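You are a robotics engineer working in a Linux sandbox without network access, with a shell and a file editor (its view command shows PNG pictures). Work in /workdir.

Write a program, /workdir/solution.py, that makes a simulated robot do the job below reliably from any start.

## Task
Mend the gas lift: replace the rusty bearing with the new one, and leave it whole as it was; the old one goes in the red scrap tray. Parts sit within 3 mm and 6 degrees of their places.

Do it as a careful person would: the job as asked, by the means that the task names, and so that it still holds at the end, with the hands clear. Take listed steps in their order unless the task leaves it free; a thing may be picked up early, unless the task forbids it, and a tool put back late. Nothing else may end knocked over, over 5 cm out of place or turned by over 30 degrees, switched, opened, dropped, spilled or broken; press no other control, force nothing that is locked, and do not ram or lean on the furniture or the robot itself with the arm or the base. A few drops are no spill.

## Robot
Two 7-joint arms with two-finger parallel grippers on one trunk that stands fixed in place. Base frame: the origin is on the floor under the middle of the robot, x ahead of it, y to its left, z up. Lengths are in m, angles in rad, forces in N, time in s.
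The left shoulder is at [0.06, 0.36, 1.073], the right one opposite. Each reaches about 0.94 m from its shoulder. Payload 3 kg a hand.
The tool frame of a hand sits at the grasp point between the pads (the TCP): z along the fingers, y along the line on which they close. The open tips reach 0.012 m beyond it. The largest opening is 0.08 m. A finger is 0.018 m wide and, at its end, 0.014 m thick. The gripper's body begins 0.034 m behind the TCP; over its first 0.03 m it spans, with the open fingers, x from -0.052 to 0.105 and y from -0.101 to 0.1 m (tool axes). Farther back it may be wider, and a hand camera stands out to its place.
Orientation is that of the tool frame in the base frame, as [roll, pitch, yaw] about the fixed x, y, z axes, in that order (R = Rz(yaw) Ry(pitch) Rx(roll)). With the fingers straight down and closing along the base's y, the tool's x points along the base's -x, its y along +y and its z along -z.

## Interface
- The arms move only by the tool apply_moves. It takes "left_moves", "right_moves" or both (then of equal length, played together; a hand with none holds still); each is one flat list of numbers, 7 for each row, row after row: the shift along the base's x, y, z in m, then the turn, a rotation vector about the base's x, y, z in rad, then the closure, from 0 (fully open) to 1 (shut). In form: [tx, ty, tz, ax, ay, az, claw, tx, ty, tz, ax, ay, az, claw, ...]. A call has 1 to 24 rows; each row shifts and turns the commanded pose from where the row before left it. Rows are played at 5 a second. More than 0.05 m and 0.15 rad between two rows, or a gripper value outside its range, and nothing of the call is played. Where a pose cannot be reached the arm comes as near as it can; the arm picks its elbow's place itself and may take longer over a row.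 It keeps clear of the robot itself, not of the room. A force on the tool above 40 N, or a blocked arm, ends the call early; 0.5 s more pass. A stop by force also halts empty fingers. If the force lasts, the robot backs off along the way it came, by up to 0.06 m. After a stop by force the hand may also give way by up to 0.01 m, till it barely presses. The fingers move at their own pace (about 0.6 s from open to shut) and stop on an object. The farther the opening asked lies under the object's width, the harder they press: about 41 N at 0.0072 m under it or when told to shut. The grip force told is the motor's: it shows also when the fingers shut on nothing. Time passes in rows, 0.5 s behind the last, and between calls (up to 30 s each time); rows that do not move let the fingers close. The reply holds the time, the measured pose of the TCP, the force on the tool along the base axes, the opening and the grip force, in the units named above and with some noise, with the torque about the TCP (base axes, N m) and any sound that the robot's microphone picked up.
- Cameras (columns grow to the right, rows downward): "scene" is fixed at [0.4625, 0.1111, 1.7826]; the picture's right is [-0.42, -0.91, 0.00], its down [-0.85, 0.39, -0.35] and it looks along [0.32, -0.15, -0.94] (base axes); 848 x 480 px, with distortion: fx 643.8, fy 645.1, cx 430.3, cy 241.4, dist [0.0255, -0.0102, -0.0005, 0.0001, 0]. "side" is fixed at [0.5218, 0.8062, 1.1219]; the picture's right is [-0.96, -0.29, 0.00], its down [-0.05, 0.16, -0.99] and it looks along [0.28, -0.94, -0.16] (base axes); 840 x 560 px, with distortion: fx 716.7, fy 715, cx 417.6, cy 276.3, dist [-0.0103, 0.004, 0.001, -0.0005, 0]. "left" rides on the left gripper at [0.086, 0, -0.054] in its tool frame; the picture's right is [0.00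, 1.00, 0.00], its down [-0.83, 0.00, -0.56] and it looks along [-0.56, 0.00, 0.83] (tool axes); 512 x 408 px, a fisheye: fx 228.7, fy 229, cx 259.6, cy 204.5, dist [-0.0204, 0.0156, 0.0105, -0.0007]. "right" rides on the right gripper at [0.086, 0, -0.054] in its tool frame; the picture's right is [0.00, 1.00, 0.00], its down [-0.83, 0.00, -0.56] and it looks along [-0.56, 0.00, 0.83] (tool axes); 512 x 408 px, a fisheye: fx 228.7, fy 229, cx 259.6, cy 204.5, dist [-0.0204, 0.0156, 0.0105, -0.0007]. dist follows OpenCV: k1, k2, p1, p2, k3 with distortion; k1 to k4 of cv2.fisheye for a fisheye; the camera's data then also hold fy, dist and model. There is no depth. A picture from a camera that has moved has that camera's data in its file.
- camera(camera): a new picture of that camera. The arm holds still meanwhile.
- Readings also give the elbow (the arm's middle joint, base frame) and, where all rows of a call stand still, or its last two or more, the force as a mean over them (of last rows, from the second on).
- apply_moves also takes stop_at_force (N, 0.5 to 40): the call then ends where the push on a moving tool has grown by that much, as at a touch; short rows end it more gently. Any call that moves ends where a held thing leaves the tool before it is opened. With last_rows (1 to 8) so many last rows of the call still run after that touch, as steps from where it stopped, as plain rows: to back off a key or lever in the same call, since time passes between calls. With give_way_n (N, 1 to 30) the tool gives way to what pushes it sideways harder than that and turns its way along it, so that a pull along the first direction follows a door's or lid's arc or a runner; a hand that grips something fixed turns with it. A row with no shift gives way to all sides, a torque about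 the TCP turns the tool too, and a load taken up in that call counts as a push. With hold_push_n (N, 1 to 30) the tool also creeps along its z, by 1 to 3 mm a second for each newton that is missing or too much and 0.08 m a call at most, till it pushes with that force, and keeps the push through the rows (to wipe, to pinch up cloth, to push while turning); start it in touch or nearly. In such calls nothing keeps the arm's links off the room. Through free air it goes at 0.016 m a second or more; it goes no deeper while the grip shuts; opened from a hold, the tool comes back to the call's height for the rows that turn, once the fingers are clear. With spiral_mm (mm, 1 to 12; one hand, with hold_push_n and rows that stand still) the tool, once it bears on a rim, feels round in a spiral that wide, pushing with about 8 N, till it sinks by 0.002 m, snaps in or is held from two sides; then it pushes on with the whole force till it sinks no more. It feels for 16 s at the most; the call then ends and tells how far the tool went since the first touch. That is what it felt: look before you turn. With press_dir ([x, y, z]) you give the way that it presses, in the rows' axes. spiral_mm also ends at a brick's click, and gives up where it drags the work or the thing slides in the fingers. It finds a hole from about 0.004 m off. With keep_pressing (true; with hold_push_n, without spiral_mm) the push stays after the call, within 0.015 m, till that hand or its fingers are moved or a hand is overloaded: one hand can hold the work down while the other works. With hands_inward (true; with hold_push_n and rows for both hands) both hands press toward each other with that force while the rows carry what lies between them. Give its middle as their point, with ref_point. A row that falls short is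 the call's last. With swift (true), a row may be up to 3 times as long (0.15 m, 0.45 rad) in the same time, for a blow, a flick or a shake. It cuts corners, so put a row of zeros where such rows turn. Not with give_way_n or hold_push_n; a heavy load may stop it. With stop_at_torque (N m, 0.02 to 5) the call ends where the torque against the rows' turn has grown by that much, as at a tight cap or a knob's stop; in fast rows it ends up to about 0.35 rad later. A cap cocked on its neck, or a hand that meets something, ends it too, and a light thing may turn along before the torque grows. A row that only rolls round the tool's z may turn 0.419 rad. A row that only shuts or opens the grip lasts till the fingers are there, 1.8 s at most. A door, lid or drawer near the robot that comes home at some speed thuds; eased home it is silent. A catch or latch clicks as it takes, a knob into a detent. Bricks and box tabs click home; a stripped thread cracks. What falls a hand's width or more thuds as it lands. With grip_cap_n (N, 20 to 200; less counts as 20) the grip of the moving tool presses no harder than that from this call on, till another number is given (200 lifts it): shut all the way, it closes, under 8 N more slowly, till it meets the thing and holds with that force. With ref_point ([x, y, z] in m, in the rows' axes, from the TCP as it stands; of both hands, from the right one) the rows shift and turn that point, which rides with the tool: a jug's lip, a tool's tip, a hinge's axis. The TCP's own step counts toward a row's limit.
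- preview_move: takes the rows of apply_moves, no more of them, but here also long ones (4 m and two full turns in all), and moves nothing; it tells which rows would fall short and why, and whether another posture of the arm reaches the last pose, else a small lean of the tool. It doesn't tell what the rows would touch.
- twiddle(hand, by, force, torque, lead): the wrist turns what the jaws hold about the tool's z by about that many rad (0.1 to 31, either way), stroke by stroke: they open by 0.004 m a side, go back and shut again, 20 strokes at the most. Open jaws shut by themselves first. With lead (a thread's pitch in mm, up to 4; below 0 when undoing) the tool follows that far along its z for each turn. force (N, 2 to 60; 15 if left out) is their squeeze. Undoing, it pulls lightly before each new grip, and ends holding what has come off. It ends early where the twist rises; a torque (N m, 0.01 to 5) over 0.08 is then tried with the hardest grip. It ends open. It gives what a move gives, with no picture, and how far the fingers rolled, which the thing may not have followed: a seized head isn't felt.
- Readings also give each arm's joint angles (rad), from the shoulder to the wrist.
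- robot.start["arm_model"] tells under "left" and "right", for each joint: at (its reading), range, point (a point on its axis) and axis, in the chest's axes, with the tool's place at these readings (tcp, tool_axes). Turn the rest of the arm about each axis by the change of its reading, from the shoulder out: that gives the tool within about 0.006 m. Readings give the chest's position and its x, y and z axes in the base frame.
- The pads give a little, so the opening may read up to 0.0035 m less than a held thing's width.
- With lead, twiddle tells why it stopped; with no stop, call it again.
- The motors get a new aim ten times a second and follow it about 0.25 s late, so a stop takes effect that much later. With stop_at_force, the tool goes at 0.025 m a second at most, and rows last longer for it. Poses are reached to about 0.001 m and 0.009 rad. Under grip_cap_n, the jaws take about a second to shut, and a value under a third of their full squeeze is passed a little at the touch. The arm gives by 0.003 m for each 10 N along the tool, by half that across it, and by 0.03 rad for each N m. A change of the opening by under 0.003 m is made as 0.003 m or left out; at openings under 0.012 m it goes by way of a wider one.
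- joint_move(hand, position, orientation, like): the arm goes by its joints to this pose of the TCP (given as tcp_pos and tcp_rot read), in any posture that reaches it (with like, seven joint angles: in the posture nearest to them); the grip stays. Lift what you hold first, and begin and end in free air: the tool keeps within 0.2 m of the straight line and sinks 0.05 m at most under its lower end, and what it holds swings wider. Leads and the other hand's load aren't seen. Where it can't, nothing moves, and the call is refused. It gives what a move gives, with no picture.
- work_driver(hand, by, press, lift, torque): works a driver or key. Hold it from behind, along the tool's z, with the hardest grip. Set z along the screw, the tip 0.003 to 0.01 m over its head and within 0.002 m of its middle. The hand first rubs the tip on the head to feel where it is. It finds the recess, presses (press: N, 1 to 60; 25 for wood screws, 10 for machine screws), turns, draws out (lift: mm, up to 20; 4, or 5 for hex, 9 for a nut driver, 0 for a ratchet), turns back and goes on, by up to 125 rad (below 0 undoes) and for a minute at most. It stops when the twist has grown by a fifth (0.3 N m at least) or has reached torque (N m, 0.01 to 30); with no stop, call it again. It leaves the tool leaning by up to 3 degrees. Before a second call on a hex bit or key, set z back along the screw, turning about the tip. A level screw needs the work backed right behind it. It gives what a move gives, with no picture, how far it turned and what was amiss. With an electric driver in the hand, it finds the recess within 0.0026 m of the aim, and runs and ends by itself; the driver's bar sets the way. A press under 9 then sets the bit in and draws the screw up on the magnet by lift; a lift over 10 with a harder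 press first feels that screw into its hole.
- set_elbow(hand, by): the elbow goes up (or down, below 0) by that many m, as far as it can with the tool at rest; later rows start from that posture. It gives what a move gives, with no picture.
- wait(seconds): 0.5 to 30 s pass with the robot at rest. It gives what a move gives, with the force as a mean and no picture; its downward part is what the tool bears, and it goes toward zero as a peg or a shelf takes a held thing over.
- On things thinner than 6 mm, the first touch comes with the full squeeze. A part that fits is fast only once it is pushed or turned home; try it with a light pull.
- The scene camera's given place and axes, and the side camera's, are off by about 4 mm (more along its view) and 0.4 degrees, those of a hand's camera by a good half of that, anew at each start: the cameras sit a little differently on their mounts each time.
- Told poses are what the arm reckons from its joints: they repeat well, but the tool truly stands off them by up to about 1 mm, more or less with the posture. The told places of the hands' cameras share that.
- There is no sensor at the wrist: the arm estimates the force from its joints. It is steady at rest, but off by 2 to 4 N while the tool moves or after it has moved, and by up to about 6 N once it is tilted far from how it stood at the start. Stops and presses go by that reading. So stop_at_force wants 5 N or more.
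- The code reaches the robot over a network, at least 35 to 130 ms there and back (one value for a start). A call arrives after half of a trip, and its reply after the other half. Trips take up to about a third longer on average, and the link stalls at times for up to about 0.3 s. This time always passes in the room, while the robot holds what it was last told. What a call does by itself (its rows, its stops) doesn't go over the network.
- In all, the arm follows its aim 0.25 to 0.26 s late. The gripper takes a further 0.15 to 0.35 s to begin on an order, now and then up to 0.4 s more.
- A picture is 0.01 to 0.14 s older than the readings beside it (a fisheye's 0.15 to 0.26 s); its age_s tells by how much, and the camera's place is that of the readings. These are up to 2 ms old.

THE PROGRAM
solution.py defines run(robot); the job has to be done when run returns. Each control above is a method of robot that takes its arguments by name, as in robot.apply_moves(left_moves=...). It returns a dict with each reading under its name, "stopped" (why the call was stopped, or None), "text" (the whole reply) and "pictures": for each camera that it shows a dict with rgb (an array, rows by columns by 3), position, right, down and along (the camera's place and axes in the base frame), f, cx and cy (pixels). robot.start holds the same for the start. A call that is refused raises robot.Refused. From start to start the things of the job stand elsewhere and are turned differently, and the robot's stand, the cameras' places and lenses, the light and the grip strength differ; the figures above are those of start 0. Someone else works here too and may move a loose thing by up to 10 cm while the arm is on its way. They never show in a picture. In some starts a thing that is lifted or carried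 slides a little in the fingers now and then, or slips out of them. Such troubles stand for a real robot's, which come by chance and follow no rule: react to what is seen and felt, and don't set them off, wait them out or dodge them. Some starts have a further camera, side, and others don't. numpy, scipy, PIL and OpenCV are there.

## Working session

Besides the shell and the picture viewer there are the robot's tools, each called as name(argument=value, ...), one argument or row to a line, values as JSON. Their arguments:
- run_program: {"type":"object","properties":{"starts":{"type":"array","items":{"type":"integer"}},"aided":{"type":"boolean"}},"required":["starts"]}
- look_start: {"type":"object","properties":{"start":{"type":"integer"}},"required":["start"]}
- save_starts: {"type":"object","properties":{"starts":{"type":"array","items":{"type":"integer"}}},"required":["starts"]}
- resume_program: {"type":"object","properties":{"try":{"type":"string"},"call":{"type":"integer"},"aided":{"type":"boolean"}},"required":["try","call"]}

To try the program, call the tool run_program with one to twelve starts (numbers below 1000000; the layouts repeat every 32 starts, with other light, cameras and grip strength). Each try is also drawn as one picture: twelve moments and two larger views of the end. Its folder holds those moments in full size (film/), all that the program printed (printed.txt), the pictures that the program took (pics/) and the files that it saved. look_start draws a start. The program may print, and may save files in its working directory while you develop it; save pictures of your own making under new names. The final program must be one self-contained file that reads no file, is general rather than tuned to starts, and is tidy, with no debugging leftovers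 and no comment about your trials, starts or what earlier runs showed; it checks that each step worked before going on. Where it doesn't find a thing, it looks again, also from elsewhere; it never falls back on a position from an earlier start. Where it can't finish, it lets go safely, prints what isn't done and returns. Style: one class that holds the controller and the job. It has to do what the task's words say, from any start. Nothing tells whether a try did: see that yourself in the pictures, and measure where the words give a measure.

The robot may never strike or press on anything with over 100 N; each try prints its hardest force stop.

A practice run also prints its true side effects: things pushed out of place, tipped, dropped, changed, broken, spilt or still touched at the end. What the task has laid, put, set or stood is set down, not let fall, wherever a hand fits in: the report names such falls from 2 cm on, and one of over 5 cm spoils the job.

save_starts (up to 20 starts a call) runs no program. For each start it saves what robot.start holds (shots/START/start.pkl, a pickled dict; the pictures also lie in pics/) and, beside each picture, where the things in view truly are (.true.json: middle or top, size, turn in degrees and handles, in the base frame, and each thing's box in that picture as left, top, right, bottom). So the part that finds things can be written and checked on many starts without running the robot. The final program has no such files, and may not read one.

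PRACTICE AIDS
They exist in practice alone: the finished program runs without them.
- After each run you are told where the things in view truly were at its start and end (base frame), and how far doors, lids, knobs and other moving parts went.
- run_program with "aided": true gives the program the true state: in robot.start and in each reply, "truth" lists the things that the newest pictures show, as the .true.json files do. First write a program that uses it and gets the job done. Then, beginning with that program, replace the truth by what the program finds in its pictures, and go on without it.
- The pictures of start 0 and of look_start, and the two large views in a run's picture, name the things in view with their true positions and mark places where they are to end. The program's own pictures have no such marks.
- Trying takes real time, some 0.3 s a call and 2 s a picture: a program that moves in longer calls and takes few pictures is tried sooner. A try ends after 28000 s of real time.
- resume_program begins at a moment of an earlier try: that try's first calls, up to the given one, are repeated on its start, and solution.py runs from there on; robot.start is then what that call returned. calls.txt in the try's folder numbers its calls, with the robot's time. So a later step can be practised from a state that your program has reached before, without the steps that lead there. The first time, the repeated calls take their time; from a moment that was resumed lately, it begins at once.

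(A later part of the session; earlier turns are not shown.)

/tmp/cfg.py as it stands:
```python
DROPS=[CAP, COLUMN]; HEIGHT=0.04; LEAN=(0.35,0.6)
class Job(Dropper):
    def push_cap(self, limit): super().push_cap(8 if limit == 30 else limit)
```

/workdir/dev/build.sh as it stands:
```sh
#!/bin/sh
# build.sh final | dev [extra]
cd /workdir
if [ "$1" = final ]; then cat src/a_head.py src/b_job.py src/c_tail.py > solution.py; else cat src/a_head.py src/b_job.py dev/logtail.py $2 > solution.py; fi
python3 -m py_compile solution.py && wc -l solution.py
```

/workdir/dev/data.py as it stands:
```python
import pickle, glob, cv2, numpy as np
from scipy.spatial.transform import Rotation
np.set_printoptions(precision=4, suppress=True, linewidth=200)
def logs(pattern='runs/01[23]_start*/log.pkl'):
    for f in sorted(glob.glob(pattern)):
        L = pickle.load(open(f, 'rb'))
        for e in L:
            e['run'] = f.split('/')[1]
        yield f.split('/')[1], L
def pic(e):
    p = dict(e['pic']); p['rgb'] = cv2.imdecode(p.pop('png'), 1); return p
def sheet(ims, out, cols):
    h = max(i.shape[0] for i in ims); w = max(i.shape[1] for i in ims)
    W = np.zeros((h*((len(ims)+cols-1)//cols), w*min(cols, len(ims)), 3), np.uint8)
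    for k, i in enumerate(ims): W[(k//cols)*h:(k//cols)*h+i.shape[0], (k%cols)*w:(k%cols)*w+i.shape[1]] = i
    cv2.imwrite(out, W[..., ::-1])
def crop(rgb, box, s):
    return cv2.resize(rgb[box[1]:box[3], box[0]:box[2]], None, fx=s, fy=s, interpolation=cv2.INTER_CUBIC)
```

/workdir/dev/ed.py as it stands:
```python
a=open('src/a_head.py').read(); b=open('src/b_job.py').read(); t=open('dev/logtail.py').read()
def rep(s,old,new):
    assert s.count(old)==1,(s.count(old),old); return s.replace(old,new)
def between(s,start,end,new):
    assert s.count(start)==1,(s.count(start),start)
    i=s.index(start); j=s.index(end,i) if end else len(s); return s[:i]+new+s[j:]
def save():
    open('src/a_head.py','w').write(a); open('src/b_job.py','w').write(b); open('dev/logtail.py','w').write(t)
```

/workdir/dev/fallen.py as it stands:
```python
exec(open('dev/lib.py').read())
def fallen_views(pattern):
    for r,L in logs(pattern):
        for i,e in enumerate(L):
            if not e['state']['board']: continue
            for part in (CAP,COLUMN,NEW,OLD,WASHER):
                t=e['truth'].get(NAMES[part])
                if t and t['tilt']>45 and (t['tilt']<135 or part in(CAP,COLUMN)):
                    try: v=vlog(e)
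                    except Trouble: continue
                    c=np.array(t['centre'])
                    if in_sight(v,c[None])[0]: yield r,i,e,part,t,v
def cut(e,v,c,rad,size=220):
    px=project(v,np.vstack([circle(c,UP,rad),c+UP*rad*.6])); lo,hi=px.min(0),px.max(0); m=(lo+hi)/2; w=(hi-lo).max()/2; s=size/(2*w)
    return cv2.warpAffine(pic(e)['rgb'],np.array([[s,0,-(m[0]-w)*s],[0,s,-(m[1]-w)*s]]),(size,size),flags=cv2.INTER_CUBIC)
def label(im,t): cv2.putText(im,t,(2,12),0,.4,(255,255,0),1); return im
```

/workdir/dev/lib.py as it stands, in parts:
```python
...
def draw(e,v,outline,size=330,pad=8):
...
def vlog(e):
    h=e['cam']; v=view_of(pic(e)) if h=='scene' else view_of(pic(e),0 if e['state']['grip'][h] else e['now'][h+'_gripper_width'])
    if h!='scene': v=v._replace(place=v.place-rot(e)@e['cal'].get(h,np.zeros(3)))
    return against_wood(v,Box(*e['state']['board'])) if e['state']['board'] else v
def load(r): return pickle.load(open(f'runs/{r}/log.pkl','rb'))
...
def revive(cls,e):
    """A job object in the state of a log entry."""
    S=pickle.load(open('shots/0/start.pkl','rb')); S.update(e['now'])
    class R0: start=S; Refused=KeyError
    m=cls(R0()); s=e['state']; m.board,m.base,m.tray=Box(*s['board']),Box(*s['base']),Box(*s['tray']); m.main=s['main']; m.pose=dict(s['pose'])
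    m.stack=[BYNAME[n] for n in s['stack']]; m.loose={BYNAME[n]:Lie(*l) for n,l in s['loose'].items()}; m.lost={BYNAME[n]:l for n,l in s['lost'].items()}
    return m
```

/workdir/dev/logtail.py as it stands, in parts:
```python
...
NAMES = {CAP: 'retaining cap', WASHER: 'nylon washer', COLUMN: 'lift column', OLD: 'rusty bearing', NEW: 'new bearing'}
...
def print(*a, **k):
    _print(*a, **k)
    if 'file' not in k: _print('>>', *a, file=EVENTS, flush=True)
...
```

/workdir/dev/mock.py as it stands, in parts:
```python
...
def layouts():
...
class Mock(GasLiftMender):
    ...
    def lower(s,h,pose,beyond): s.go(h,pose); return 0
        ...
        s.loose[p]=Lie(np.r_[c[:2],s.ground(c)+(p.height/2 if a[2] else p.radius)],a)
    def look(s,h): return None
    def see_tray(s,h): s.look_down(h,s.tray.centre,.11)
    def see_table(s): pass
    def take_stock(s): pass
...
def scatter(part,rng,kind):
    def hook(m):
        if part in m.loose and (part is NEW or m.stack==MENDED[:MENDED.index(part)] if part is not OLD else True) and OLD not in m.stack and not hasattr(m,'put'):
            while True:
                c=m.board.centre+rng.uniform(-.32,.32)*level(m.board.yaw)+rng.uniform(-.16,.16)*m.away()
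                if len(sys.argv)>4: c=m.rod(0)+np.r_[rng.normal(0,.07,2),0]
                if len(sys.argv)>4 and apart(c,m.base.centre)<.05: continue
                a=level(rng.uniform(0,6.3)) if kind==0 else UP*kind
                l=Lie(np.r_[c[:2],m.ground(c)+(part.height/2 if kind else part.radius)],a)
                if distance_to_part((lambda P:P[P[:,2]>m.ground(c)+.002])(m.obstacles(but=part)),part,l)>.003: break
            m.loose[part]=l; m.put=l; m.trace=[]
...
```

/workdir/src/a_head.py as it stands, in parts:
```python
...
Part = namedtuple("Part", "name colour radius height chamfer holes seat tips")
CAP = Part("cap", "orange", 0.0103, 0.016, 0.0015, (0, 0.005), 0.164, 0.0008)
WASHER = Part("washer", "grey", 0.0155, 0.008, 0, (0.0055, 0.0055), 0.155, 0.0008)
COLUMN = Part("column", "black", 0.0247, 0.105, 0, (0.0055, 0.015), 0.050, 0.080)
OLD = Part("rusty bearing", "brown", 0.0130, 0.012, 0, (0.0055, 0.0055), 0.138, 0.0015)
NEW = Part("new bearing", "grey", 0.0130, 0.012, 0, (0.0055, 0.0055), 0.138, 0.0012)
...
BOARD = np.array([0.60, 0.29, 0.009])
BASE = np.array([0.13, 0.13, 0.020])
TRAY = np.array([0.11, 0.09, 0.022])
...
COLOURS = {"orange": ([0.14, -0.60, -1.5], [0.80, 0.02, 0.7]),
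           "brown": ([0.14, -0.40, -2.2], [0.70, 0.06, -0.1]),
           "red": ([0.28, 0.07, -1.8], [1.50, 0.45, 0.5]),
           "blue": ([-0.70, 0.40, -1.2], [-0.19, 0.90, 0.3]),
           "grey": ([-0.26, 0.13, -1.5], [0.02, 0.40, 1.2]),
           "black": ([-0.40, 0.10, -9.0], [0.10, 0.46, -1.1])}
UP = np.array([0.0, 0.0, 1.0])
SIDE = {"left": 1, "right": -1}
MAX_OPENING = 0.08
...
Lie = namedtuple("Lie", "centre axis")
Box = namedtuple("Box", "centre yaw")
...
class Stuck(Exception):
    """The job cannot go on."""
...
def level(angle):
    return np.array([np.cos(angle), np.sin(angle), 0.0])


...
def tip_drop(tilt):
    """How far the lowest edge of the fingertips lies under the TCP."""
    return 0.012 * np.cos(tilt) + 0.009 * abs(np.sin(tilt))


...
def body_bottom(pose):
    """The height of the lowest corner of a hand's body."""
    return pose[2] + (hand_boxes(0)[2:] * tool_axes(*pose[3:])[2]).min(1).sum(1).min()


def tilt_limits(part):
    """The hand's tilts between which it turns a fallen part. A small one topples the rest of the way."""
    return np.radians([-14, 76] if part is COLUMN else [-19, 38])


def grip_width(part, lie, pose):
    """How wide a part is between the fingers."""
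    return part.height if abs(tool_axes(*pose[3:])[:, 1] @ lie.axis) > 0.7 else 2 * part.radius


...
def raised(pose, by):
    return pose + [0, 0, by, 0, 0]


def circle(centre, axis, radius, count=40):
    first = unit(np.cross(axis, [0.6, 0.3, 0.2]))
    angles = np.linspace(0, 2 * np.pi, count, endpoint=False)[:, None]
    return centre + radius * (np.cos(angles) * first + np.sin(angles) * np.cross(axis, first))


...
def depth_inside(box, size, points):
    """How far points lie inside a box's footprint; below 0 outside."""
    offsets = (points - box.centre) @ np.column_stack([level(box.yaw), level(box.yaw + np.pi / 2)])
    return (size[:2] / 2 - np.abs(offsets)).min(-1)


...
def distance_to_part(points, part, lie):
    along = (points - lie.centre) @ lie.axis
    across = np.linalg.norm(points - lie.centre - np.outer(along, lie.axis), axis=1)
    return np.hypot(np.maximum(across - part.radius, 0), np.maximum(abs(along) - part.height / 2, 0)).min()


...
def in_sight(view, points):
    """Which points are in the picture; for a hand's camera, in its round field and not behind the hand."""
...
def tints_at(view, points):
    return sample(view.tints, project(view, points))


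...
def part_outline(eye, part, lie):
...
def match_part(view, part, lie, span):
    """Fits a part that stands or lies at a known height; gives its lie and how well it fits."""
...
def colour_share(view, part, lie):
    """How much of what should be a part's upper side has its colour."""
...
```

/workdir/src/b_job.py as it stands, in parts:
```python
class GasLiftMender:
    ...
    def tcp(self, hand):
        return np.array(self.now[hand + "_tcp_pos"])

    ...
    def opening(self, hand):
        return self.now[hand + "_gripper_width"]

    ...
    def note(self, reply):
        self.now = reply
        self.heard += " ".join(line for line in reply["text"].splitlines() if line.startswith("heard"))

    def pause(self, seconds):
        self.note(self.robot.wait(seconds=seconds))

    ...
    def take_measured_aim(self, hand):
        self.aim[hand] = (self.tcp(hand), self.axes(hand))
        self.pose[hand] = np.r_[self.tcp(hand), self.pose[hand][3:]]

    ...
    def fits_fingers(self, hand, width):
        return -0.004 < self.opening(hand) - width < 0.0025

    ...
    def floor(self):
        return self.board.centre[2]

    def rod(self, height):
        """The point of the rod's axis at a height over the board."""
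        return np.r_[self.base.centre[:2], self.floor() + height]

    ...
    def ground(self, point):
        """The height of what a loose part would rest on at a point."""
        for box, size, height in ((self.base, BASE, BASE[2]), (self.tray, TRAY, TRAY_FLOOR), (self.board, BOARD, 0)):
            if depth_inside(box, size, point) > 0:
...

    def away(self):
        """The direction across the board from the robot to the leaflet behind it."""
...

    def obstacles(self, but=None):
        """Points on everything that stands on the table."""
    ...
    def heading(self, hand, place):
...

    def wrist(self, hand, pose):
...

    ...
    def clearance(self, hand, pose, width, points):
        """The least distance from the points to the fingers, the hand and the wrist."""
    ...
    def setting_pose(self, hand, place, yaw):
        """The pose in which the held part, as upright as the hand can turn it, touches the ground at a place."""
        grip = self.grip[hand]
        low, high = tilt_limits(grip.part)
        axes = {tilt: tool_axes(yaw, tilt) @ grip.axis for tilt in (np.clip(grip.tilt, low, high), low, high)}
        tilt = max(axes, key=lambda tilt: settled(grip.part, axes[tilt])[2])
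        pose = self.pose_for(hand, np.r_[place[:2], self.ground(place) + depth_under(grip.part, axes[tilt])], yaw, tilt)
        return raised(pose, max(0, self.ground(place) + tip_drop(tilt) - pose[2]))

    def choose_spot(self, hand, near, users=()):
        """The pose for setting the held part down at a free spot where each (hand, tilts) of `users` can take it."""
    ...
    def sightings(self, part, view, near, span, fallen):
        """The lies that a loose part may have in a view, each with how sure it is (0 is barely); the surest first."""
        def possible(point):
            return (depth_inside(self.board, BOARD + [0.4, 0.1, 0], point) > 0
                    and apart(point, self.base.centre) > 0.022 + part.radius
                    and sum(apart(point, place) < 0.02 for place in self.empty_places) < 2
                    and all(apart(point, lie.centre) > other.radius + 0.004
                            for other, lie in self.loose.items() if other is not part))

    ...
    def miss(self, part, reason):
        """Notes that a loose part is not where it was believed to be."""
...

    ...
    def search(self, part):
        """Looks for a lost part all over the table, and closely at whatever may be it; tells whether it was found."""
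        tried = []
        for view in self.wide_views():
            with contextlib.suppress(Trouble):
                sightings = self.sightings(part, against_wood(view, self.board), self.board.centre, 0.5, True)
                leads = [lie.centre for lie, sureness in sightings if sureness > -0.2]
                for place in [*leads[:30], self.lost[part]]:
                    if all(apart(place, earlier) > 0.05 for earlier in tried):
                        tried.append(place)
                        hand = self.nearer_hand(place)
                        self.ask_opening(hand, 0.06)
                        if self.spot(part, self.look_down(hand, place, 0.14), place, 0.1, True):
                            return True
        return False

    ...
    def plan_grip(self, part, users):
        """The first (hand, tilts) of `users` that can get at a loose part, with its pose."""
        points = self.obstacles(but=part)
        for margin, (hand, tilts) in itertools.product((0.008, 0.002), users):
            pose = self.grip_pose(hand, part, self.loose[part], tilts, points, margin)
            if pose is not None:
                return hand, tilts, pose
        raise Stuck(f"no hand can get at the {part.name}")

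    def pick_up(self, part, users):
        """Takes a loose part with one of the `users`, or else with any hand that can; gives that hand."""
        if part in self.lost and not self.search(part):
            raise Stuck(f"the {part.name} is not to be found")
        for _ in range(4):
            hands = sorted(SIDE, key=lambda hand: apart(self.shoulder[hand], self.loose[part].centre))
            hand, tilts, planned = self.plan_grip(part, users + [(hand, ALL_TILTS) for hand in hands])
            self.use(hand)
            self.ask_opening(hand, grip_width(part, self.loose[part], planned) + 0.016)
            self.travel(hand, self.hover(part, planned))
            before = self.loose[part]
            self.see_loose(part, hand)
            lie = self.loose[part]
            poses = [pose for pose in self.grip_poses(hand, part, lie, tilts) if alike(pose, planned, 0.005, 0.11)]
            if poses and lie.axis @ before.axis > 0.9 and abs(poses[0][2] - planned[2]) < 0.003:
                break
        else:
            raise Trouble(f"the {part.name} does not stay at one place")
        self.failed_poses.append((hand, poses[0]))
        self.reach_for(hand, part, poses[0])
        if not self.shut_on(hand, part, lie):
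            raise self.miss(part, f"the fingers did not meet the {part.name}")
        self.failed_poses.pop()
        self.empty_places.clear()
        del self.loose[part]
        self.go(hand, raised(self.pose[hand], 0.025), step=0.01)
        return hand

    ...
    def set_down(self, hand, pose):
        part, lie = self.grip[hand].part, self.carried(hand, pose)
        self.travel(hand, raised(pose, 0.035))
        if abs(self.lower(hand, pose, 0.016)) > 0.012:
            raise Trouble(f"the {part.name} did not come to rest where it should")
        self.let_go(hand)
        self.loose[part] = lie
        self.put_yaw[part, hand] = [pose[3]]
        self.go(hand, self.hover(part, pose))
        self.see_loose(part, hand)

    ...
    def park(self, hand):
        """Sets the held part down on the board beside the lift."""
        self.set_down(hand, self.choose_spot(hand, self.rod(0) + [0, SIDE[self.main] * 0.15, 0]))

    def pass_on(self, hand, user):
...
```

```bash
cd /workdir && f(){ grep -v "lower -\?[01]\.\| cal \|shift\|elbow" runs/026_start$1/events.txt | cut -c1-190; }; echo 14; f 14 | grep -i "col\|cap\|joint\|press" | tail -22; echo 15; f 15 | grep -i "cap\|trying" | head -14;  echo 16; f 16 | tail -8; echo 17; f 17 | tail -4
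```

```text
14
  [192 t=274] spot column 0.03 False [-0.15, -0.2]
  [192 t=274] spot column 0.13 True [0.08, -0.16, -0.19] [0.71   0.1152 0.7742] [-0.98  0.2   0.  ] err [-1.   5.2  0.2] tilt 89
  [195 t=282] shut left column [0.6855 0.1202 0.7813] [169. -14.]
  [207 t=301] spot column 0.03 False [-0.24]
  [207 t=301] spot column 0.13 True [0.24] [0.6578 0.1437 0.802 ] [0. 0. 1.] err [1.8 1.7 1. ] tilt 0
  [207 t=301] joints [1.014, 0.616, -0.436, 2.004, -1.497, 1.035, -0.588]
  [212 t=306] spot column 0.03 True [0.19] [0.6576 0.1444 0.802 ] [0. 0. 1.] err [1.6 2.4 1. ] tilt 0
  [214 t=311] shut left column [0.6576 0.1444 0.8434] [40. 15.]
  [216 t=314] put_on column [-11.1   0.   40.1]
  [228 t=338] on_rod column True calls 4
  [253 t=378] spot cap 0.03 True [0.21, -0.29, -0.34] [0.7036 0.0804 0.7575] [0. 0. 1.] err [0.6 5.4 0.5] tilt 0
  [259 t=384] spot cap 0.03 True [0.14, -0.3, -0.38] [0.7027 0.0801 0.7575] [0. 0. 1.] err [-0.3  5.1  0.5] tilt 0
  [261 t=389] shut left cap [0.7027 0.0801 0.7623] [111.   0.]
  [272 t=406] spot cap 0.03 True [0.25, -0.3, -0.37] [0.654  0.1424 0.7575] [0. 0. 1.] err [ 2.  -0.6  0.5] tilt 0
  [277 t=410] spot cap 0.03 True [0.21, -0.35, -0.36] [0.6536 0.1424 0.7575] [0. 0. 1.] err [ 1.6 -0.6  0.5] tilt 0
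  [279 t=414] shut left cap [0.6536 0.1424 0.7642] [-20.  15.]
  [281 t=417] put_on cap [-1.7  0.   6.2]
  [292 t=429] press 28.7/3 28.6/6 28.6/9 28.7/0 29.5/-1 30.9/-1 28.7/-0 False
  [297 t=433] on_rod cap True calls 3
  [315 t=452] shut left cap [ 0.7058 -0.0121  0.9282] [-30.  15.]
  [319 t=456] press 44.6/4 44.5/7 44.4/10 44.4/13 44.4/15 43.6/17 42.5/19 43.6/2 72.2/-1 72.1/-1 68.6/0 68.6/0 28.6/1 28.7/1 28.6/-0 28.6/-4 28.6/1 True
  [324 t=460] on_rod cap True calls 3
15
  [27 t=35] cap [0.7387 0.0712 0.7689] err [ 0.7 -0.8 -0.1] tilt 0
  [31 t=40] shut left cap [0.7387 0.0712 0.9276] [-23.  15.]
>> DROPPED cap [ 0.735  0.216  0.826 -0.458 -0.153]
>> Trying again: the cap has left the fingers
  [40 t=54] FREE {'left': 'cap', 'right': None} [0.7346 0.2152 0.8253] [ 0.4196 -0.4392  1.0921]
  [56 t=72] spot cap 0.1 False [-0.06, -0.09, -0.18]
  [60 t=75] spot cap 0.1 True [0.19, 0.15, 0.02] [0.6295 0.2124 0.7569] [-0. -0. -1.] err [ 0.5  0.4 -0.1] tilt 180
>> Trying again: stopped in row 6 (left hand): the held thing left the tool; the commanded pose is now the measured one
>> Trying again: the column has left the fingers
  [242 t=328] spot cap 0.03 True [0.35, 0.22, 0.05] [0.6281 0.212  0.7569] [-0. -0. -1.] err [-0.9  0.  -0.1] tilt 180
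  [244 t=335] shut left cap [0.6281 0.212  0.764 ] [-15. -19.]
  [254 t=349] spot cap 0.03 True [0.02, -0.12, -0.21] [0.6874 0.2397 0.7569] [-0. -0. -1.] err [ 0.4 -0.3 -0.1] tilt 180
  [259 t=354] spot cap 0.03 True [0.28, 0.19, 0.04] [0.6861 0.2404 0.7569] [-0. -0. -1.] err [-0.9  0.4 -0.1] tilt 180
  [261 t=361] shut left cap [0.6861 0.2404 0.764 ] [-11. -19.]
16
  [138 t=183] shut left rusty bearing [0.7958 0.1672 0.8952] [-15.  15.]
  [145 t=191] tray left [ 0.6936 -0.08    0.7675] [ 0.6 -1.  14.5]
  [145 t=191] set_down left [ 0.6949 -0.0809  0.7667] [-35.  15.]
  [153 t=200] spot rusty bearing 0.03 True [0.29] [ 0.6985 -0.0781  0.7588] [0. 0. 1.] err [ 2.5 -2.1 -0.2] tilt 0
  [158 t=204] tray left [ 0.6942 -0.0801  0.7674] [ 1.2 -1.1 14.4]
>> Giving up: no hand can get at the new bearing. Not done: putting the new bearing on, putting the column on, putting the washer on, putting the cap on, pressing the cap home.
  [158 t=204] FREE {'left': None, 'right': None} [ 0.6616 -0.0591  0.8583] [ 0.4203 -0.4404  1.0943]
>> END 209.5 cpu 10
17
  [212 t=302] on_rod washer True calls 3
>> Giving up: no hand can get at the cap. Not done: putting the cap on, pressing the cap home.
  [212 t=302] FREE {'left': None, 'right': None} [0.8033 0.1223 0.9583] [ 0.4194 -0.4387  1.0923]
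>> END 306.9 cpu 6
```

```bash
cd /workdir && f(){ grep -v "lower -\?[01]\.\| cal \|shift" runs/026_start$1/events.txt | cut -c1-250; }; f 15 | sed -n '/\[261 /,$p' | head -14; echo 16;  f 16 | grep -B3 -A3 "preview" | cut -c1-260; f 16 | grep "new bear" | head -3; echo 17; f 17 | grep "spot cap" | head
```

```text
  [261 t=361] shut left cap [0.6861 0.2404 0.764 ] [-11. -19.]
  [263 t=364] set_down left [0.6662 0.244  0.7656] [-11.  38.]
  [271 t=374] spot cap 0.03 False [-0.01, -0.12, -0.25]
  [271 t=374] spot cap 0.13 False [-0.0, -0.12, -0.24]
>> Trying again: the cap is not where it was
  [272 t=376] FREE {'left': None, 'right': None} [0.6663 0.2436 0.8234] [ 0.4184 -0.4382  1.0929]
  [287 t=395] spot cap 0.1 False [-0.03, -0.04, -0.21]
  [298 t=413] spot cap 0.1 False []
  [302 t=415] spot cap 0.1 False [-0.38]
  [323 t=447] spot cap 0.1 False [-0.02, -0.04, -0.15]
  [334 t=465] spot cap 0.1 False []
  [338 t=468] spot cap 0.1 False [-0.41, -0.42, -0.42]
  [353 t=492] spot cap 0.1 False []
>> Giving up: the cap is not to be found. Not done: putting the cap on, pressing the cap home.
16
>> Trying again: the cap has left the fingers
  [43 t=57] FREE {'left': 'cap', 'right': None} [0.7815 0.3249 0.8349] [ 0.4203 -0.4405  1.0942]
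  [59 t=75] spot cap 0.1 True [0.16, 0.16, 0.0] [0.6825 0.3489 0.7591] [-0.95  0.3   0.  ] err [ 0.5 -0.1  0.1] tilt 90
   preview_move left hand would fall short: row 12 (row 12: the arm is stretched; short by 0.005 m and 0.0 rad; another posture of the arm reaches the last pose)
  [72 t=91] spot new bearing 0.1 True [0.32, 0.08, 0.05] [0.7303 0.0413 0.7548] [0. 0. 1.] err [ 1.3 -0.7 -0.2] tilt 0
  [77 t=98] shut left washer [0.7958 0.1672 0.9185] [-15.  15.]
  [79 t=102] set_down left [0.7829 0.3269 0.7637] [-18.  15.]
  [87 t=112] spot washer 0.03 True [0.2] [0.782  0.3255 0.7528] [0. 0. 1.] err [ 2.  -0.5 -0.2] tilt 0
  [92 t=121] shut left column [0.7958 0.1672 0.8927] [-15.  15.]
  [94 t=126] set_down left [0.8547 0.2974 0.8429] [-19.  15.]
   preview_move left hand would fall short: row 9, 10, 11, 12, 13 (row 9: the arm is stretched; short by 0.013 m and 0.035 rad; no clear posture reaches the last pose from here; it does with the tool turned by [0.227
>> Trying again: the left arm would fall short
  [96 t=128] FREE {'left': 'column', 'right': None} [0.7961 0.1654 1.0285] [ 0.4204 -0.4405  1.0942]
  [97 t=129] set_down left [0.8547 0.2974 0.8429] [-19.  15.]
  [11 t=20] spot new bearing 0.3 True [0.16, -0.18, -0.19] [0.7262 0.0422 0.7502] [0. 0. 1.] err [-2.8  0.2 -4.8] tilt 0
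  [72 t=91] spot new bearing 0.1 True [0.32, 0.08, 0.05] [0.7303 0.0413 0.7548] [0. 0. 1.] err [ 1.3 -0.7 -0.2] tilt 0
  [121 t=160] spot new bearing 0.1 False [-0.25, -0.27, -0.29]
17
  [57 t=72] spot cap 0.1 True [0.28, 0.12, -0.14] [0.8894 0.1979 0.757 ] [0. 0. 1.] err [-0.6  0.9 -0. ] tilt 0
```

```bash
cd /workdir && grep -v "lower -\?[01]\.\| cal \|shift" runs/026_start16/events.txt | sed -n '/\[97 /,/\[138 /p' | cut -c1-200; python3 - <<'E'
exec(open('dev/fallen.py').read()); exec(open('src/b_job.py').read())
L=load('026_start15'); ims=[]
for e in L:
    if e['n'] in (242,254,271,287,323):
        m=revive(GasLiftMender,e); v=vlog(e); c=np.array(e['truth']['retaining cap']['centre']); m.loose.pop(CAP,None)
        s=m.sightings(CAP,v,c,.03,True)[0]; l,sc=match_part(v,CAP,Lie(c,-UP),.004)
        ims.append(label(draw(e,v,part_outline(v.place,CAP,l),240),'%d %.2f %.2f cs %.2f'%(e['n'],s[1],sc,colour_share(v,CAP,l))))
sheet(ims,'v/a.png',5)
E
```

```text
  [97 t=129] set_down left [0.8547 0.2974 0.8429] [-19.  15.]
  [106 t=140] spot column 0.03 True [0.22] [0.8542 0.2951 0.8013] [0. 0. 1.] err [ 2.2 -0.9  0.3] tilt 0
  [121 t=160] spot new bearing 0.1 False [-0.25, -0.27, -0.29]
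  [127 t=166] spot new bearing 0.1 False [-0.08, -0.16, -0.17]
  [133 t=174] spot new bearing 0.1 True [0.01, -0.08, -0.15] [0.9485 0.2623 0.7528] [ 1.   -0.07  0.  ] err [219.5 220.3  -2.2] tilt 0
  [138 t=183] shut left rusty bearing [0.7958 0.1672 0.8952] [-15.  15.]
```

View /workdir/v/a.png

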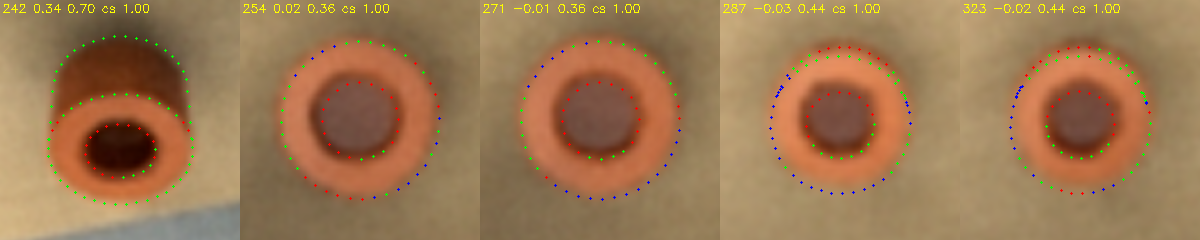

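```bash
cd /workdir && python3 - <<'E'
exec(open('dev/fallen.py').read()); exec(open('src/b_job.py').read())
L=load('026_start16'); ims=[]
for e in L:
    if e['n']==133:
        v=vlog(e); l=Lie(np.array([0.9485,0.2623,0.7528]),level(-.07)); ims.append(draw(e,v,part_outline(v.place,NEW._replace(holes=(0,0)),l),300,30))
    if e['cam']=='scene' and 106<e['n']<121:
        v=vlog(e); ims.append(cut(e,v,np.array([.729,.042,.755]),.1,300)); m=revive(GasLiftMender,e); print(e['n'],[round(s,2) for l,s in m.sightings(NEW,v,np.array([.729,.042,.755]),.05,False)])
sheet(ims[:3],'v/a.png',3)
res={}
for r,i,e,part,t,v in fallen_views('runs/0[12][4-9]_*/log.pkl'):
    c=np.array(t['centre'])
    if part is CAP and t['tilt']>135 and e['cam']!='scene' and np.linalg.norm(v.place-c)<.25 and not e['state']['grip'][e['cam']]:
        for h in (.005,.0054,.0058,.0062): res.setdefault(h,[]).append(match_part(v,CAP._replace(holes=(0,h)),Lie(c,-UP),.004)[1])
for h,s in res.items(): print(h,len(s),np.percentile(s,[0,10,50,90]).round(2))
E
```

```text
114 []
116 []
0.005 50 [0.33 0.43 0.61 0.68]
0.0054 50 [0.39 0.47 0.67 0.74]
0.0058 50 [0.44 0.5  0.74 0.79]
0.0062 50 [0.43 0.56 0.75 0.79]
```

View /workdir/v/a.png

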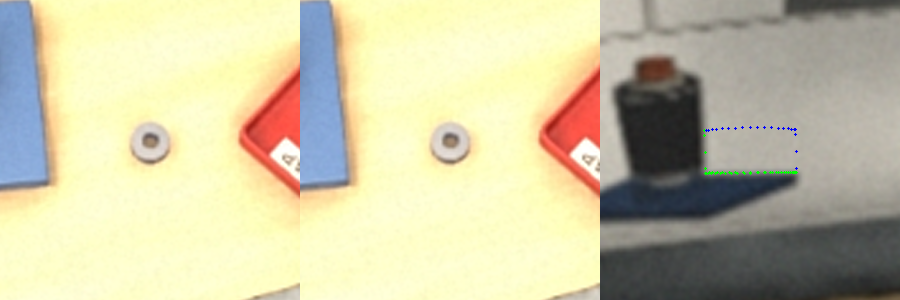

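```bash
cd /workdir && cat > dev/t7.py <<'E'
exec(open('dev/fallen.py').read()); exec(open('src/b_job.py').read())
rows={}
for r,L in logs('runs/0[12][0-9]_*/log.pkl'):
    for e in L:
        if 'state' not in e or not e['state']['board'] or (e['cam']!='scene' and e['state']['grip'][e['cam']]): continue
        for part in (NEW,WASHER,CAP,OLD):
            t=e['truth'].get(NAMES[part]); lie=e['state']['loose'].get(part.name)
            if not t or lie is None or t['tilt']>5 or t['centre'][2]>.78 or np.linalg.norm(lie[0]-t['centre'])>.004: continue
            try: v=vlog(e)
            except Trouble: continue
            c=np.array(t['centre'])
            if not in_sight(v,c[None])[0] or (e['cam']!='scene' and np.linalg.norm(v.place-c)>.25): continue
            l,s=match_part(v,part._replace(colour='any'),Lie(c,UP),.009) if COLOURS.setdefault('any',([-9]*3,[9]*3)) else 0
            if s<.5: continue
            rows.setdefault((part.name,e['cam']=='scene'),[]).append((*np.median(tints_at(v,circle(l.centre+UP*part.height/2,UP,(part.radius+.005)/2)),axis=0),colour_share(v,part,l)))
            if rows[part.name,e['cam']=='scene'][-1][3]<.5: print(r,e['n'],e['cam'],part.name,np.round(rows[part.name,e['cam']=='scene'][-1],2))
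for k,v in rows.items(): print(k,len(v),np.percentile(v,[0,100],axis=0).T.round(2).tolist())
E
python3 dev/t7.py | tail -22; grep -n '"grey"\|"orange"\|"brown"' src/a_head.py | tail -4
```

```text
019_start16 102 scene new bearing [ 0.04  0.23 -0.1   0.  ]
026_start16 114 scene new bearing [ 0.04  0.23 -0.1   0.  ]
('cap', False) 89 [[0.24, 0.51], [-0.43, -0.11], [-0.77, -0.13], [1.0, 1.0]]
('washer', False) 71 [[-0.16, -0.11], [0.2, 0.25], [-0.16, 0.49], [1.0, 1.0]]
('new bearing', False) 90 [[-0.21, -0.09], [0.21, 0.35], [-1.08, 0.45], [1.0, 1.0]]
('rusty bearing', False) 105 [[0.28, 0.34], [-0.15, -0.11], [-1.49, -0.58], [1.0, 1.0]]
('rusty bearing', True) 21 [[0.3, 0.37], [-0.11, -0.07], [-0.77, -0.67], [1.0, 1.0]]
('new bearing', True) 54 [[-0.16, 0.04], [0.23, 0.29], [-0.48, 0.25], [0.0, 1.0]]
('cap', True) 12 [[0.3, 0.38], [-0.27, -0.18], [-0.3, -0.22], [1.0, 1.0]]
('washer', True) 20 [[-0.14, -0.1], [0.22, 0.3], [0.24, 0.34], [1.0, 1.0]]
27:COLOURS = {"orange": ([0.14, -0.60, -1.5], [0.80, 0.02, 0.7]),
28:           "brown": ([0.14, -0.40, -2.2], [0.70, 0.06, -0.1]),
31:           "grey": ([-0.26, 0.13, -1.5], [0.02, 0.40, 1.2]),
392:    if part.colour == "grey":
```

```bash
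cd /workdir && python3 - <<'E'
exec(open('dev/lib.py').read()); exec(open('src/b_job.py').read())
L=load('026_start17'); m=revive(GasLiftMender,L[-1]); lie=m.loose[CAP]; P=m.obstacles(but=CAP); print(m.stack[-1].name, lie.centre, m.base.centre)
out=[]
for roll in range(-30,290,5):
    for tilt in range(-28,50,3):
        t=np.radians(tilt); pose=np.r_[lie.centre[:2], m.floor()+CAP.tips+tip_drop(t), m.heading('left',lie.centre)+np.radians(roll), t]
        d=np.linalg.norm(m.wrist('left',raised(pose,.02))-m.shoulder['left'])
        if d<.725 and body_bottom(pose)>m.floor()+.002:
            out.append((round(m.clearance('left',pose,.036,P[P[:,2]>m.floor()]),3),roll,tilt,round(d,3)))
print(*sorted(out)[::-1][:8],sep='\n')
E
```

```text
washer [0.8894 0.1979 0.757 ] [0.8035 0.1223 0.769 ]
(np.float64(0.0), 135, -22, np.float64(0.717))
(np.float64(0.0), 130, -22, np.float64(0.721))
(np.float64(0.0), 15, 44, np.float64(0.67))
(np.float64(0.0), 10, 44, np.float64(0.669))
(np.float64(0.0), 10, 41, np.float64(0.671))
(np.float64(0.0), 5, 44, np.float64(0.669))
(np.float64(0.0), 5, 41, np.float64(0.671))
(np.float64(0.0), 0, 44, np.float64(0.669))
```

```bash
cd /workdir && python3 - <<'E'
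exec(open('dev/lib.py').read()); exec(open('src/b_job.py').read())
L=load('026_start17'); m=revive(GasLiftMender,L[-1]); lie=m.loose[CAP]; P=m.obstacles(but=CAP); P=P[P[:,2]>m.floor()]
leaf=(P-m.board.centre)@m.away()>.16; print(m.board, P[leaf][:,0].min())
for roll,tilt in itertools.product((-25,-15,0),(22,29,39)):
    t=np.radians(tilt); pose=np.r_[lie.centre[:2], m.floor()+CAP.tips+tip_drop(t), m.heading('left',lie.centre)+np.radians(roll), t]
    print(roll,tilt,'d %.3f leaf %.3f rest %.3f'%(np.linalg.norm(m.wrist('left',raised(pose,.02))-m.shoulder['left']),m.clearance('left',pose,.036,P[leaf]),m.clearance('left',pose,.036,P[~leaf])))
import glob
for lay in pickle.load(open('dev/layouts.pkl','rb'))[:32:3]:
    T={}
    for f in glob.glob(f'shots/{lay[0]}/pics/*.true.json'):
        j=json.load(open(f)); T.update({t['name']:t for t in (j if isinstance(j,list) else j['things'])})
    t=T.get('leaflet'); aw=level(lay[3]+np.pi/2); aw*=np.sign(aw[0])
    if t: print(lay[0],round((t['centre']-lay[2])@aw,3),round((t['centre']-lay[2])@np.cross(UP,aw),3),t['size'],t['tilt'],t['yaw'],round(np.degrees(lay[3])-180))
E
```

```text
Box(centre=array([0.7906, 0.1006, 0.749 ]), yaw=np.float64(1.5632422514506021)) 0.9822988140570532
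-25 22 d 0.704 leaf 0.038 rest -0.010
-25 29 d 0.691 leaf 0.042 rest -0.002
-25 39 d 0.678 leaf 0.048 rest 0.000
-15 22 d 0.700 leaf 0.038 rest -0.015
-15 29 d 0.687 leaf 0.049 rest -0.007
-15 39 d 0.674 leaf 0.063 rest 0.000
0 22 d 0.698 leaf 0.036 rest -0.023
0 29 d 0.684 leaf 0.048 rest -0.014
0 39 d 0.672 leaf 0.067 rest 0.000
```

```bash
cd /workdir && python3 - <<'E'
exec(open('dev/ed.py').read())
a=rep(a,'0.0015, (0, 0.005), 0.164','0.0015, (0, 0.006), 0.164')
a=rep(a,'[0.02, 0.40, 1.2]','[0.09, 0.42, 1.2]')
a=between(a,'def tilt_limits(part)','def grip_width','''def tilt_limits(part, letting_go=False):
    """The hand's tilts between which it turns a fallen part. A small one topples the rest of the way."""
    return np.radians([-14, 76] if part is COLUMN else [-28, 50] if letting_go else [-20, 40])


''')
b=rep(b,'''        low, high = tilt_limits(grip.part)
        axes =''','''        low, high = tilt_limits(grip.part, letting_go=True)
        axes =''')
b=rep(b,'''        return raised(pose, max(0, self.ground(place) + tip_drop(tilt) - pose[2]))
''','''        return raised(pose, max(0, self.ground(place) - min(pose[2] - tip_drop(tilt), body_bottom(pose) - 0.004)))
''')
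b=rep(b,'''        if abs(self.lower(hand, pose, 0.016)) > 0.012:''','''        if abs(self.lower(hand, pose, min(0.016, body_bottom(pose) - self.floor() - 0.004))) > 0.012:''')
b=rep(b,'''            return (depth_inside(self.board, BOARD + [0.4, 0.1, 0], point) > 0
''','''            return (depth_inside(Box(self.board.centre - 0.02 * self.away(), self.board.yaw), REACH, point) > 0
''')
a=rep(a,'''BASE = np''','''REACH = np.array([1.0, 0.38])
BASE = np''')
a=a.replace('REACH =','WORKPLACE ='); b=b.replace('REACH,','WORKPLACE,')
b=rep(b,'[*leads[:30], self.lost[part]]','[self.lost[part], *leads[:30]]')
b=rep(b,'''        raise Stuck(f"no hand can get at the {part.name}")

    def pick_up''','''        raise self.miss(part, f"no hand can get at the {part.name}")

    def pick_up''')
b=rep(b,'''raise Stuck(f"the {part.name} is not to be found")''','''raise Stuck(f"the {part.name} is not to be found within reach")''')
b=rep(b,'''        self.set_down(hand, self.choose_spot(hand, self.rod(0) + [0, SIDE[self.main] * 0.15, 0]))
''','''        near = self.rod(0) + [0, SIDE[self.main] * 0.17, 0]
        near -= ((near - self.board.centre) @ self.away() + 0.01) * self.away()
        self.set_down(hand, self.choose_spot(hand, near))
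''')
save()
m=open('dev/mock.py').read()
m=m.replace("    def look(s,h): return None\n","    def look(s,h): return None\n    def miss(s,p,r): return Stuck(r)\n")
open('dev/mock.py','w').write(m)
E
sed -n '/^if __name__/,$p' dev/mock.py; (python3 dev/mock.py cap -1 1 2>&1 | tail -4 | cut -c1-200 > /tmp/o1) & python3 dev/mock.py plain | cut -c1-200; wait; cat /tmp/o1
```

```text
if __name__=='__main__':
    import builtins; rng=np.random.default_rng(0); pr=print; builtins.print=lambda *a:None
    if sys.argv[1]=='plain':
        for lay in LAY:
            t0=time.process_time(); m,x=trial(lay)
            if x or len(m.trace)>9 or 'SHORT' in m.trace: pr(lay[0],x,m.trace[3:],round(time.process_time()-t0,1))
    else:
        part=BYNAME[sys.argv[1]]; kind=int(sys.argv[2]); N=0; F=0; steps=[]; T=[]
        for lay in LAY*int(sys.argv[3]):
            t0=time.process_time(); m,x=trial(lay,scatter(part,rng,kind)); N+=1; T.append(time.process_time()-t0)
            if x: F+=1; pr(lay[0],x,'at',m.put.centre[:2].round(2),'rel',(m.put.centre-m.base.centre)[:2].round(2),'dir %d'%np.degrees(np.arctan2(*m.put.axis[1::-1])),'ground %.3f'%m.ground(m.put.centre),m.trace[:3])
            else: steps.append(sum(k.startswith(part.name[:3]) for k in m.trace))
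        pr(part.name,kind,'fail',F,'of',N,'grips',np.bincount(steps),'cpu max %.1f'%max(T))
20 None ['rus:l-23/14', 'rus:r24/14', 'new:r-83/0', 'new:l-35/14', 'col:l-10/14', 'was:l-12/14', 'cap:l-11/14'] 1.3
25 None ['rus:l-24/14', 'rus:r26/14', 'new:r12/14', 'new:l-35/14', 'col:l-8/14', 'was:l-14/14', 'cap:l-13/14'] 1.2
24 no hand can get at the cap at [0.83 0.03] rel [ 0.12 -0.06] dir -180 ground 0.749 []
28 no hand can get at the cap at [ 0.81 -0.12] rel [ 0.06 -0.19] dir -180 ground 0.753 []
31 no hand can get at the cap at [0.93 0.18] rel [0.16 0.08] dir -180 ground 0.749 []
cap -1 fail 7 of 32 grips [ 0  0  0 22  3] cpu max 3.6
```

```bash
cd /workdir && python3 - <<'E'
m=open('dev/mock.py').read()
m=m.replace("                if len(sys.argv)>4 and apart","                if sys.argv[4:]==['moved']: c=m.loose[part].centre+rng.uniform(.04,.1)*level(rng.uniform(0,6.3))\n                if sys.argv[4:]==['moved'] and (depth_inside(m.board,BOARD,c)<.015 or m.ground(c)!=m.floor()): continue\n                if len(sys.argv)>4 and apart")
m=m.replace("'ground %.3f'%m.ground(m.put.centre)","'gap %.3f'%distance_to_part(m.obstacles(but=part),part,m.put)")
open('dev/mock.py','w').write(m)
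E
grep -h "truly\|new bearing" runs/0*/events.txt 2>/dev/null | grep "0.13 True" | cut -c1-150; python3 dev/mock.py "new bearing" 1 4 moved | cut -c1-160
```

```text
  [127 t=195] spot new bearing 0.13 True [0.27, -0.16, -0.17] [ 0.8634 -0.106   0.7549] [0. 0. 1.] err [-0.6 -4.  -0.1] tilt 0
16 no hand can get at the new bearing at [0.8  0.08] rel [ 0.   -0.09] dir 0 gap 0.010 []
31 no hand can get at the new bearing at [ 0.83 -0.03] rel [ 0.06 -0.13] dir 0 gap 0.021 ['rus:r20/14']
new bearing 1 fail 2 of 128 grips [  0 101  25] cpu max 1.8
```

```bash
cd /workdir && cat > dev/slip.py <<'E'

class Slipper(Logged):
    """Dev only: lets the held part go at random rows of the carry."""
    def __init__(self, robot):
        super().__init__(robot)
        seed = int(abs(robot.start['left_tcp_pos'][0])*1e4 + robot.start['pictures']['scene']['rgb'][::40, ::40].sum())
        self.rng = np.random.default_rng(seed + SALT); self.held = 0; self.due = sorted(self.rng.integers(0, 260, COUNT))
    def play(self, hand, steps, **o):
        g = self.grip[hand]
        if g and not o and np.abs(steps).max() > .004:
            self.held += len(steps)
            if self.due and self.held > self.due[0]:
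                k = max(0, len(steps) - (self.held - self.due.pop(0)) - 1); loose = 1 - (g.width + .005) / MAX_OPENING
                steps = list(steps) + [np.zeros(6)] * 3
                rows = [float(v) for i, s in enumerate(steps[:24]) for v in (*s, loose if k <= i < k + 3 else 1)]
                self.note(self.robot.apply_moves(**{hand + '_moves': rows})); self.pause(1)
                at = self.aim[hand][0] + np.sum(steps[:k + 1], 0)[:3]
                print('SLIP', g.part.name, at.round(2), 'w %.3f' % self.opening(hand))
                if self.fits_fingers(hand, g.width): return self.now['stopped'] or ''
                self.take_measured_aim(hand); self.now = dict(self.now, **{hand + '_tcp_pos': self.tcp(hand)})
                return 'the held thing left the tool'
        return super().play(hand, steps, **o)
Job = Slipper
E
echo "COUNT=3; SALT=0" > /tmp/cfg.py; cat dev/slip.py /tmp/cfg.py > /tmp/x.py; dev/build.sh dev /tmp/x.py
```

```text
1468 solution.py
```

run_program(
  starts=[29,30,31,1,2,3],
  aided=true,
)

```text
start 29: the program ran to its end; ended at 411 s after 297 calls; force stops 0; side effects: none; picture: runs/027_start29/film.png
truly, at the start (base frame, m): clamped gas cylinder middle [0.712, 0.069, 0.834], turned -82.0 degrees; new bearing middle [0.652, -0.128, 0.755], turned -174.0 degrees; lift column middle [0.712, 0.069, 0.851], turned -82.0 degrees; nylon washer middle [0.712, 0.069, 0.908], turned -82.0 degrees; retaining cap middle [0.712, 0.069, 0.921], turned -82.0 degrees; red scrap tray top [0.765, -0.115, 0.753], turned -90.0 degrees
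truly, at the end (base frame, m): clamped gas cylinder middle [0.712, 0.069, 0.834], turned -82.0 degrees; new bearing middle [0.712, 0.069, 0.893], turned -166.0 degrees; lift column middle [0.713, 0.069, 0.851], turned -81.0 degrees; nylon washer middle [0.713, 0.07, 0.908], turned -82.0 degrees; retaining cap middle [0.712, 0.069, 0.921], turned -82.0 degrees; rusty bearing middle [0.765, -0.115, 0.759], turned -41.0 degrees; red scrap tray top [0.765, -0.115, 0.753], turned -90.0 degrees
SLIP column [0.71 0.07 0.92] w 0.000
Trying again: the held thing left the tool
SLIP column [0.71 0.07 0.94] w 0.000
Trying again: the held thing left the tool
SLIP rusty bearing [ 0.66 -0.06  0.81] w 0.000
Trying again: the held thing left the tool
The gas lift is mended, and the rusty bearing is in the tray.
END 410.4 cpu 6

start 30: the program ran to its end; ended at 401 s after 295 calls; force stops 0; side effects: none; picture: runs/027_start30/film.png
truly, at the start (base frame, m): clamped gas cylinder middle [0.704, 0.147, 0.834], turned -78.0 degrees; new bearing middle [0.662, -0.115, 0.755], turned -94.0 degrees; lift column middle [0.704, 0.147, 0.851], turned -78.0 degrees; nylon washer middle [0.704, 0.147, 0.908], turned -78.0 degrees; retaining cap middle [0.704, 0.147, 0.921], turned -78.0 degrees; red scrap tray top [0.772, -0.148, 0.753], turned -90.0 degrees
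truly, at the end (base frame, m): clamped gas cylinder middle [0.704, 0.147, 0.834], turned -78.0 degrees; new bearing middle [0.704, 0.147, 0.893], turned -74.0 degrees; lift column middle [0.704, 0.147, 0.851], turned -78.0 degrees; nylon washer middle [0.704, 0.147, 0.908], turned -79.0 degrees; retaining cap middle [0.704, 0.147, 0.921], turned -78.0 degrees; rusty bearing middle [0.77, -0.15, 0.759], turned -120.0 degrees; red scrap tray top [0.772, -0.148, 0.753], turned -90.0 degrees
SLIP column [0.71 0.15 0.91] w 0.000
Trying again: the held thing left the tool
SLIP column [0.71 0.15 0.97] w 0.000
Trying again: the held thing left the tool
SLIP rusty bearing [ 0.68 -0.06  0.86] w 0.000
Trying again: the held thing left the tool
The gas lift is mended, and the rusty bearing is in the tray.
END 400.6 cpu 6

start 31: the program ran to its end; ended at 296 s after 225 calls; force stops 0; side effects: none; picture: runs/027_start31/film.png
truly, at the start (base frame, m): clamped gas cylinder middle [0.767, 0.099, 0.834], turned -39.0 degrees; new bearing middle [0.731, -0.041, 0.755], turned -83.0 degrees; lift column middle [0.767, 0.099, 0.851], turned -39.0 degrees; nylon washer middle [0.767, 0.099, 0.908], turned -39.0 degrees; retaining cap middle [0.767, 0.099, 0.921], turned -39.0 degrees; red scrap tray top [0.805, -0.122, 0.753], turned -89.0 degrees
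truly, at the end (base frame, m): clamped gas cylinder middle [0.767, 0.099, 0.834], turned -39.0 degrees; new bearing middle [0.767, 0.099, 0.893], turned -88.0 degrees; lift column middle [0.766, 0.099, 0.851], turned -36.0 degrees; nylon washer middle [0.767, 0.098, 0.908], turned -40.0 degrees; retaining cap middle [0.767, 0.099, 0.921], turned -40.0 degrees; rusty bearing middle [0.802, -0.121, 0.759], turned -57.0 degrees; red scrap tray top [0.805, -0.122, 0.753], turned -89.0 degrees
SLIP rusty bearing [ 0.68 -0.11  0.85] w 0.000
Trying again: the held thing left the tool
The gas lift is mended, and the rusty bearing is in the tray.
END 295.6 cpu 5

start 1: the program ran to its end; ended at 338 s after 261 calls; force stops 0; side effects: none; picture: runs/027_start1/film.png
truly, at the start (base frame, m): clamped gas cylinder middle [0.694, 0.143, 0.834], turned -119.0 degrees; new bearing middle [0.659, -0.128, 0.755], turned -135.0 degrees; lift column middle [0.694, 0.143, 0.851], turned -119.0 degrees; nylon washer middle [0.694, 0.143, 0.908], turned -119.0 degrees; retaining cap middle [0.694, 0.143, 0.921], turned -119.0 degrees; red scrap tray top [0.746, -0.12, 0.753], turned -89.0 degrees; scrap tray middle [0.746, -0.12, 0.76], turned -89.0 degrees
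truly, at the end (base frame, m): clamped gas cylinder middle [0.694, 0.143, 0.834], turned -119.0 degrees; new bearing middle [0.695, 0.143, 0.893], turned -115.0 degrees; lift column middle [0.694, 0.143, 0.851], turned -120.0 degrees; nylon washer middle [0.694, 0.143, 0.908], turned -126.0 degrees; retaining cap middle [0.694, 0.143, 0.921], turned -122.0 degrees; rusty bearing middle [0.745, -0.12, 0.759], turned -158.0 degrees; red scrap tray top [0.746, -0.12, 0.753], turned -89.0 degrees
SLIP washer [0.7  0.14 0.94] w 0.000
Trying again: the held thing left the tool
SLIP rusty bearing [ 0.64 -0.04  0.86] w 0.000
Trying again: the held thing left the tool
SLIP cap [0.7  0.14 0.92] w 0.020
The gas lift is mended, and the rusty bearing is in the tray.
END 337.4 cpu 6

start 2: the program ran to its end; ended at 511 s after 383 calls; force stops 0; side effects: none; picture: runs/027_start2/film.png
truly, at the start (base frame, m): clamped gas cylinder middle [0.762, 0.032, 0.834], turned -133.0 degrees; new bearing middle [0.683, -0.102, 0.755], turned 102.0 degrees; lift column middle [0.762, 0.032, 0.851], turned -133.0 degrees; nylon washer middle [0.762, 0.032, 0.908], turned -133.0 degrees; retaining cap middle [0.762, 0.032, 0.921], turned -133.0 degrees; red scrap tray top [0.771, -0.161, 0.753], turned -89.0 degrees
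truly, at the end (base frame, m): clamped gas cylinder middle [0.762, 0.032, 0.834], turned -133.0 degrees; new bearing middle [0.762, 0.032, 0.893], turned 155.0 degrees; lift column middle [0.762, 0.032, 0.851], turned -132.0 degrees; nylon washer middle [0.762, 0.032, 0.908], turned 80.0 degrees; retaining cap middle [0.762, 0.032, 0.921], turned -133.0 degrees; rusty bearing middle [0.772, -0.162, 0.759], turned -155.0 degrees; red scrap tray top [0.772, -0.163, 0.753], turned -88.0 degrees
SLIP washer [0.73 0.11 0.96] w 0.000
Trying again: the held thing left the tool
SLIP new bearing [ 0.68 -0.1   0.93] w 0.000
Trying again: the held thing left the tool
SLIP new bearing [0.75 0.01 0.95] w 0.000
Trying again: the held thing left the tool
The gas lift is mended, and the rusty bearing is in the tray.
END 510.9 cpu 17

start 3: the program ran to its end; ended at 359 s after 262 calls; force stops 0; side effects: none; picture: runs/027_start3/film.png
truly, at the start (base frame, m): clamped gas cylinder middle [0.764, 0.148, 0.834], turned -65.0 degrees; new bearing middle [0.715, -0.048, 0.755], turned -108.0 degrees; lift column middle [0.764, 0.148, 0.851], turned -65.0 degrees; nylon washer middle [0.764, 0.148, 0.908], turned -65.0 degrees; retaining cap middle [0.764, 0.148, 0.921], turned -65.0 degrees; red scrap tray top [0.786, -0.12, 0.753], turned -92.0 degrees
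truly, at the end (base frame, m): clamped gas cylinder middle [0.764, 0.148, 0.834], turned -65.0 degrees; new bearing middle [0.765, 0.148, 0.893], turned -91.0 degrees; lift column middle [0.764, 0.148, 0.851], turned -81.0 degrees; nylon washer middle [0.765, 0.148, 0.908], turned -65.0 degrees; retaining cap middle [0.764, 0.148, 0.921], turned -66.0 degrees; rusty bearing middle [0.785, -0.12, 0.759], turned -77.0 degrees; red scrap tray top [0.787, -0.12, 0.753], turned -92.0 degrees
SLIP column [0.81 0.25 1.03] w 0.000
Trying again: the held thing left the tool
SLIP washer [0.71 0.32 0.82] w 0.000
Trying again: the held thing left the tool
The gas lift is mended, and the rusty bearing is in the tray.
END 358.6 cpu 8
```

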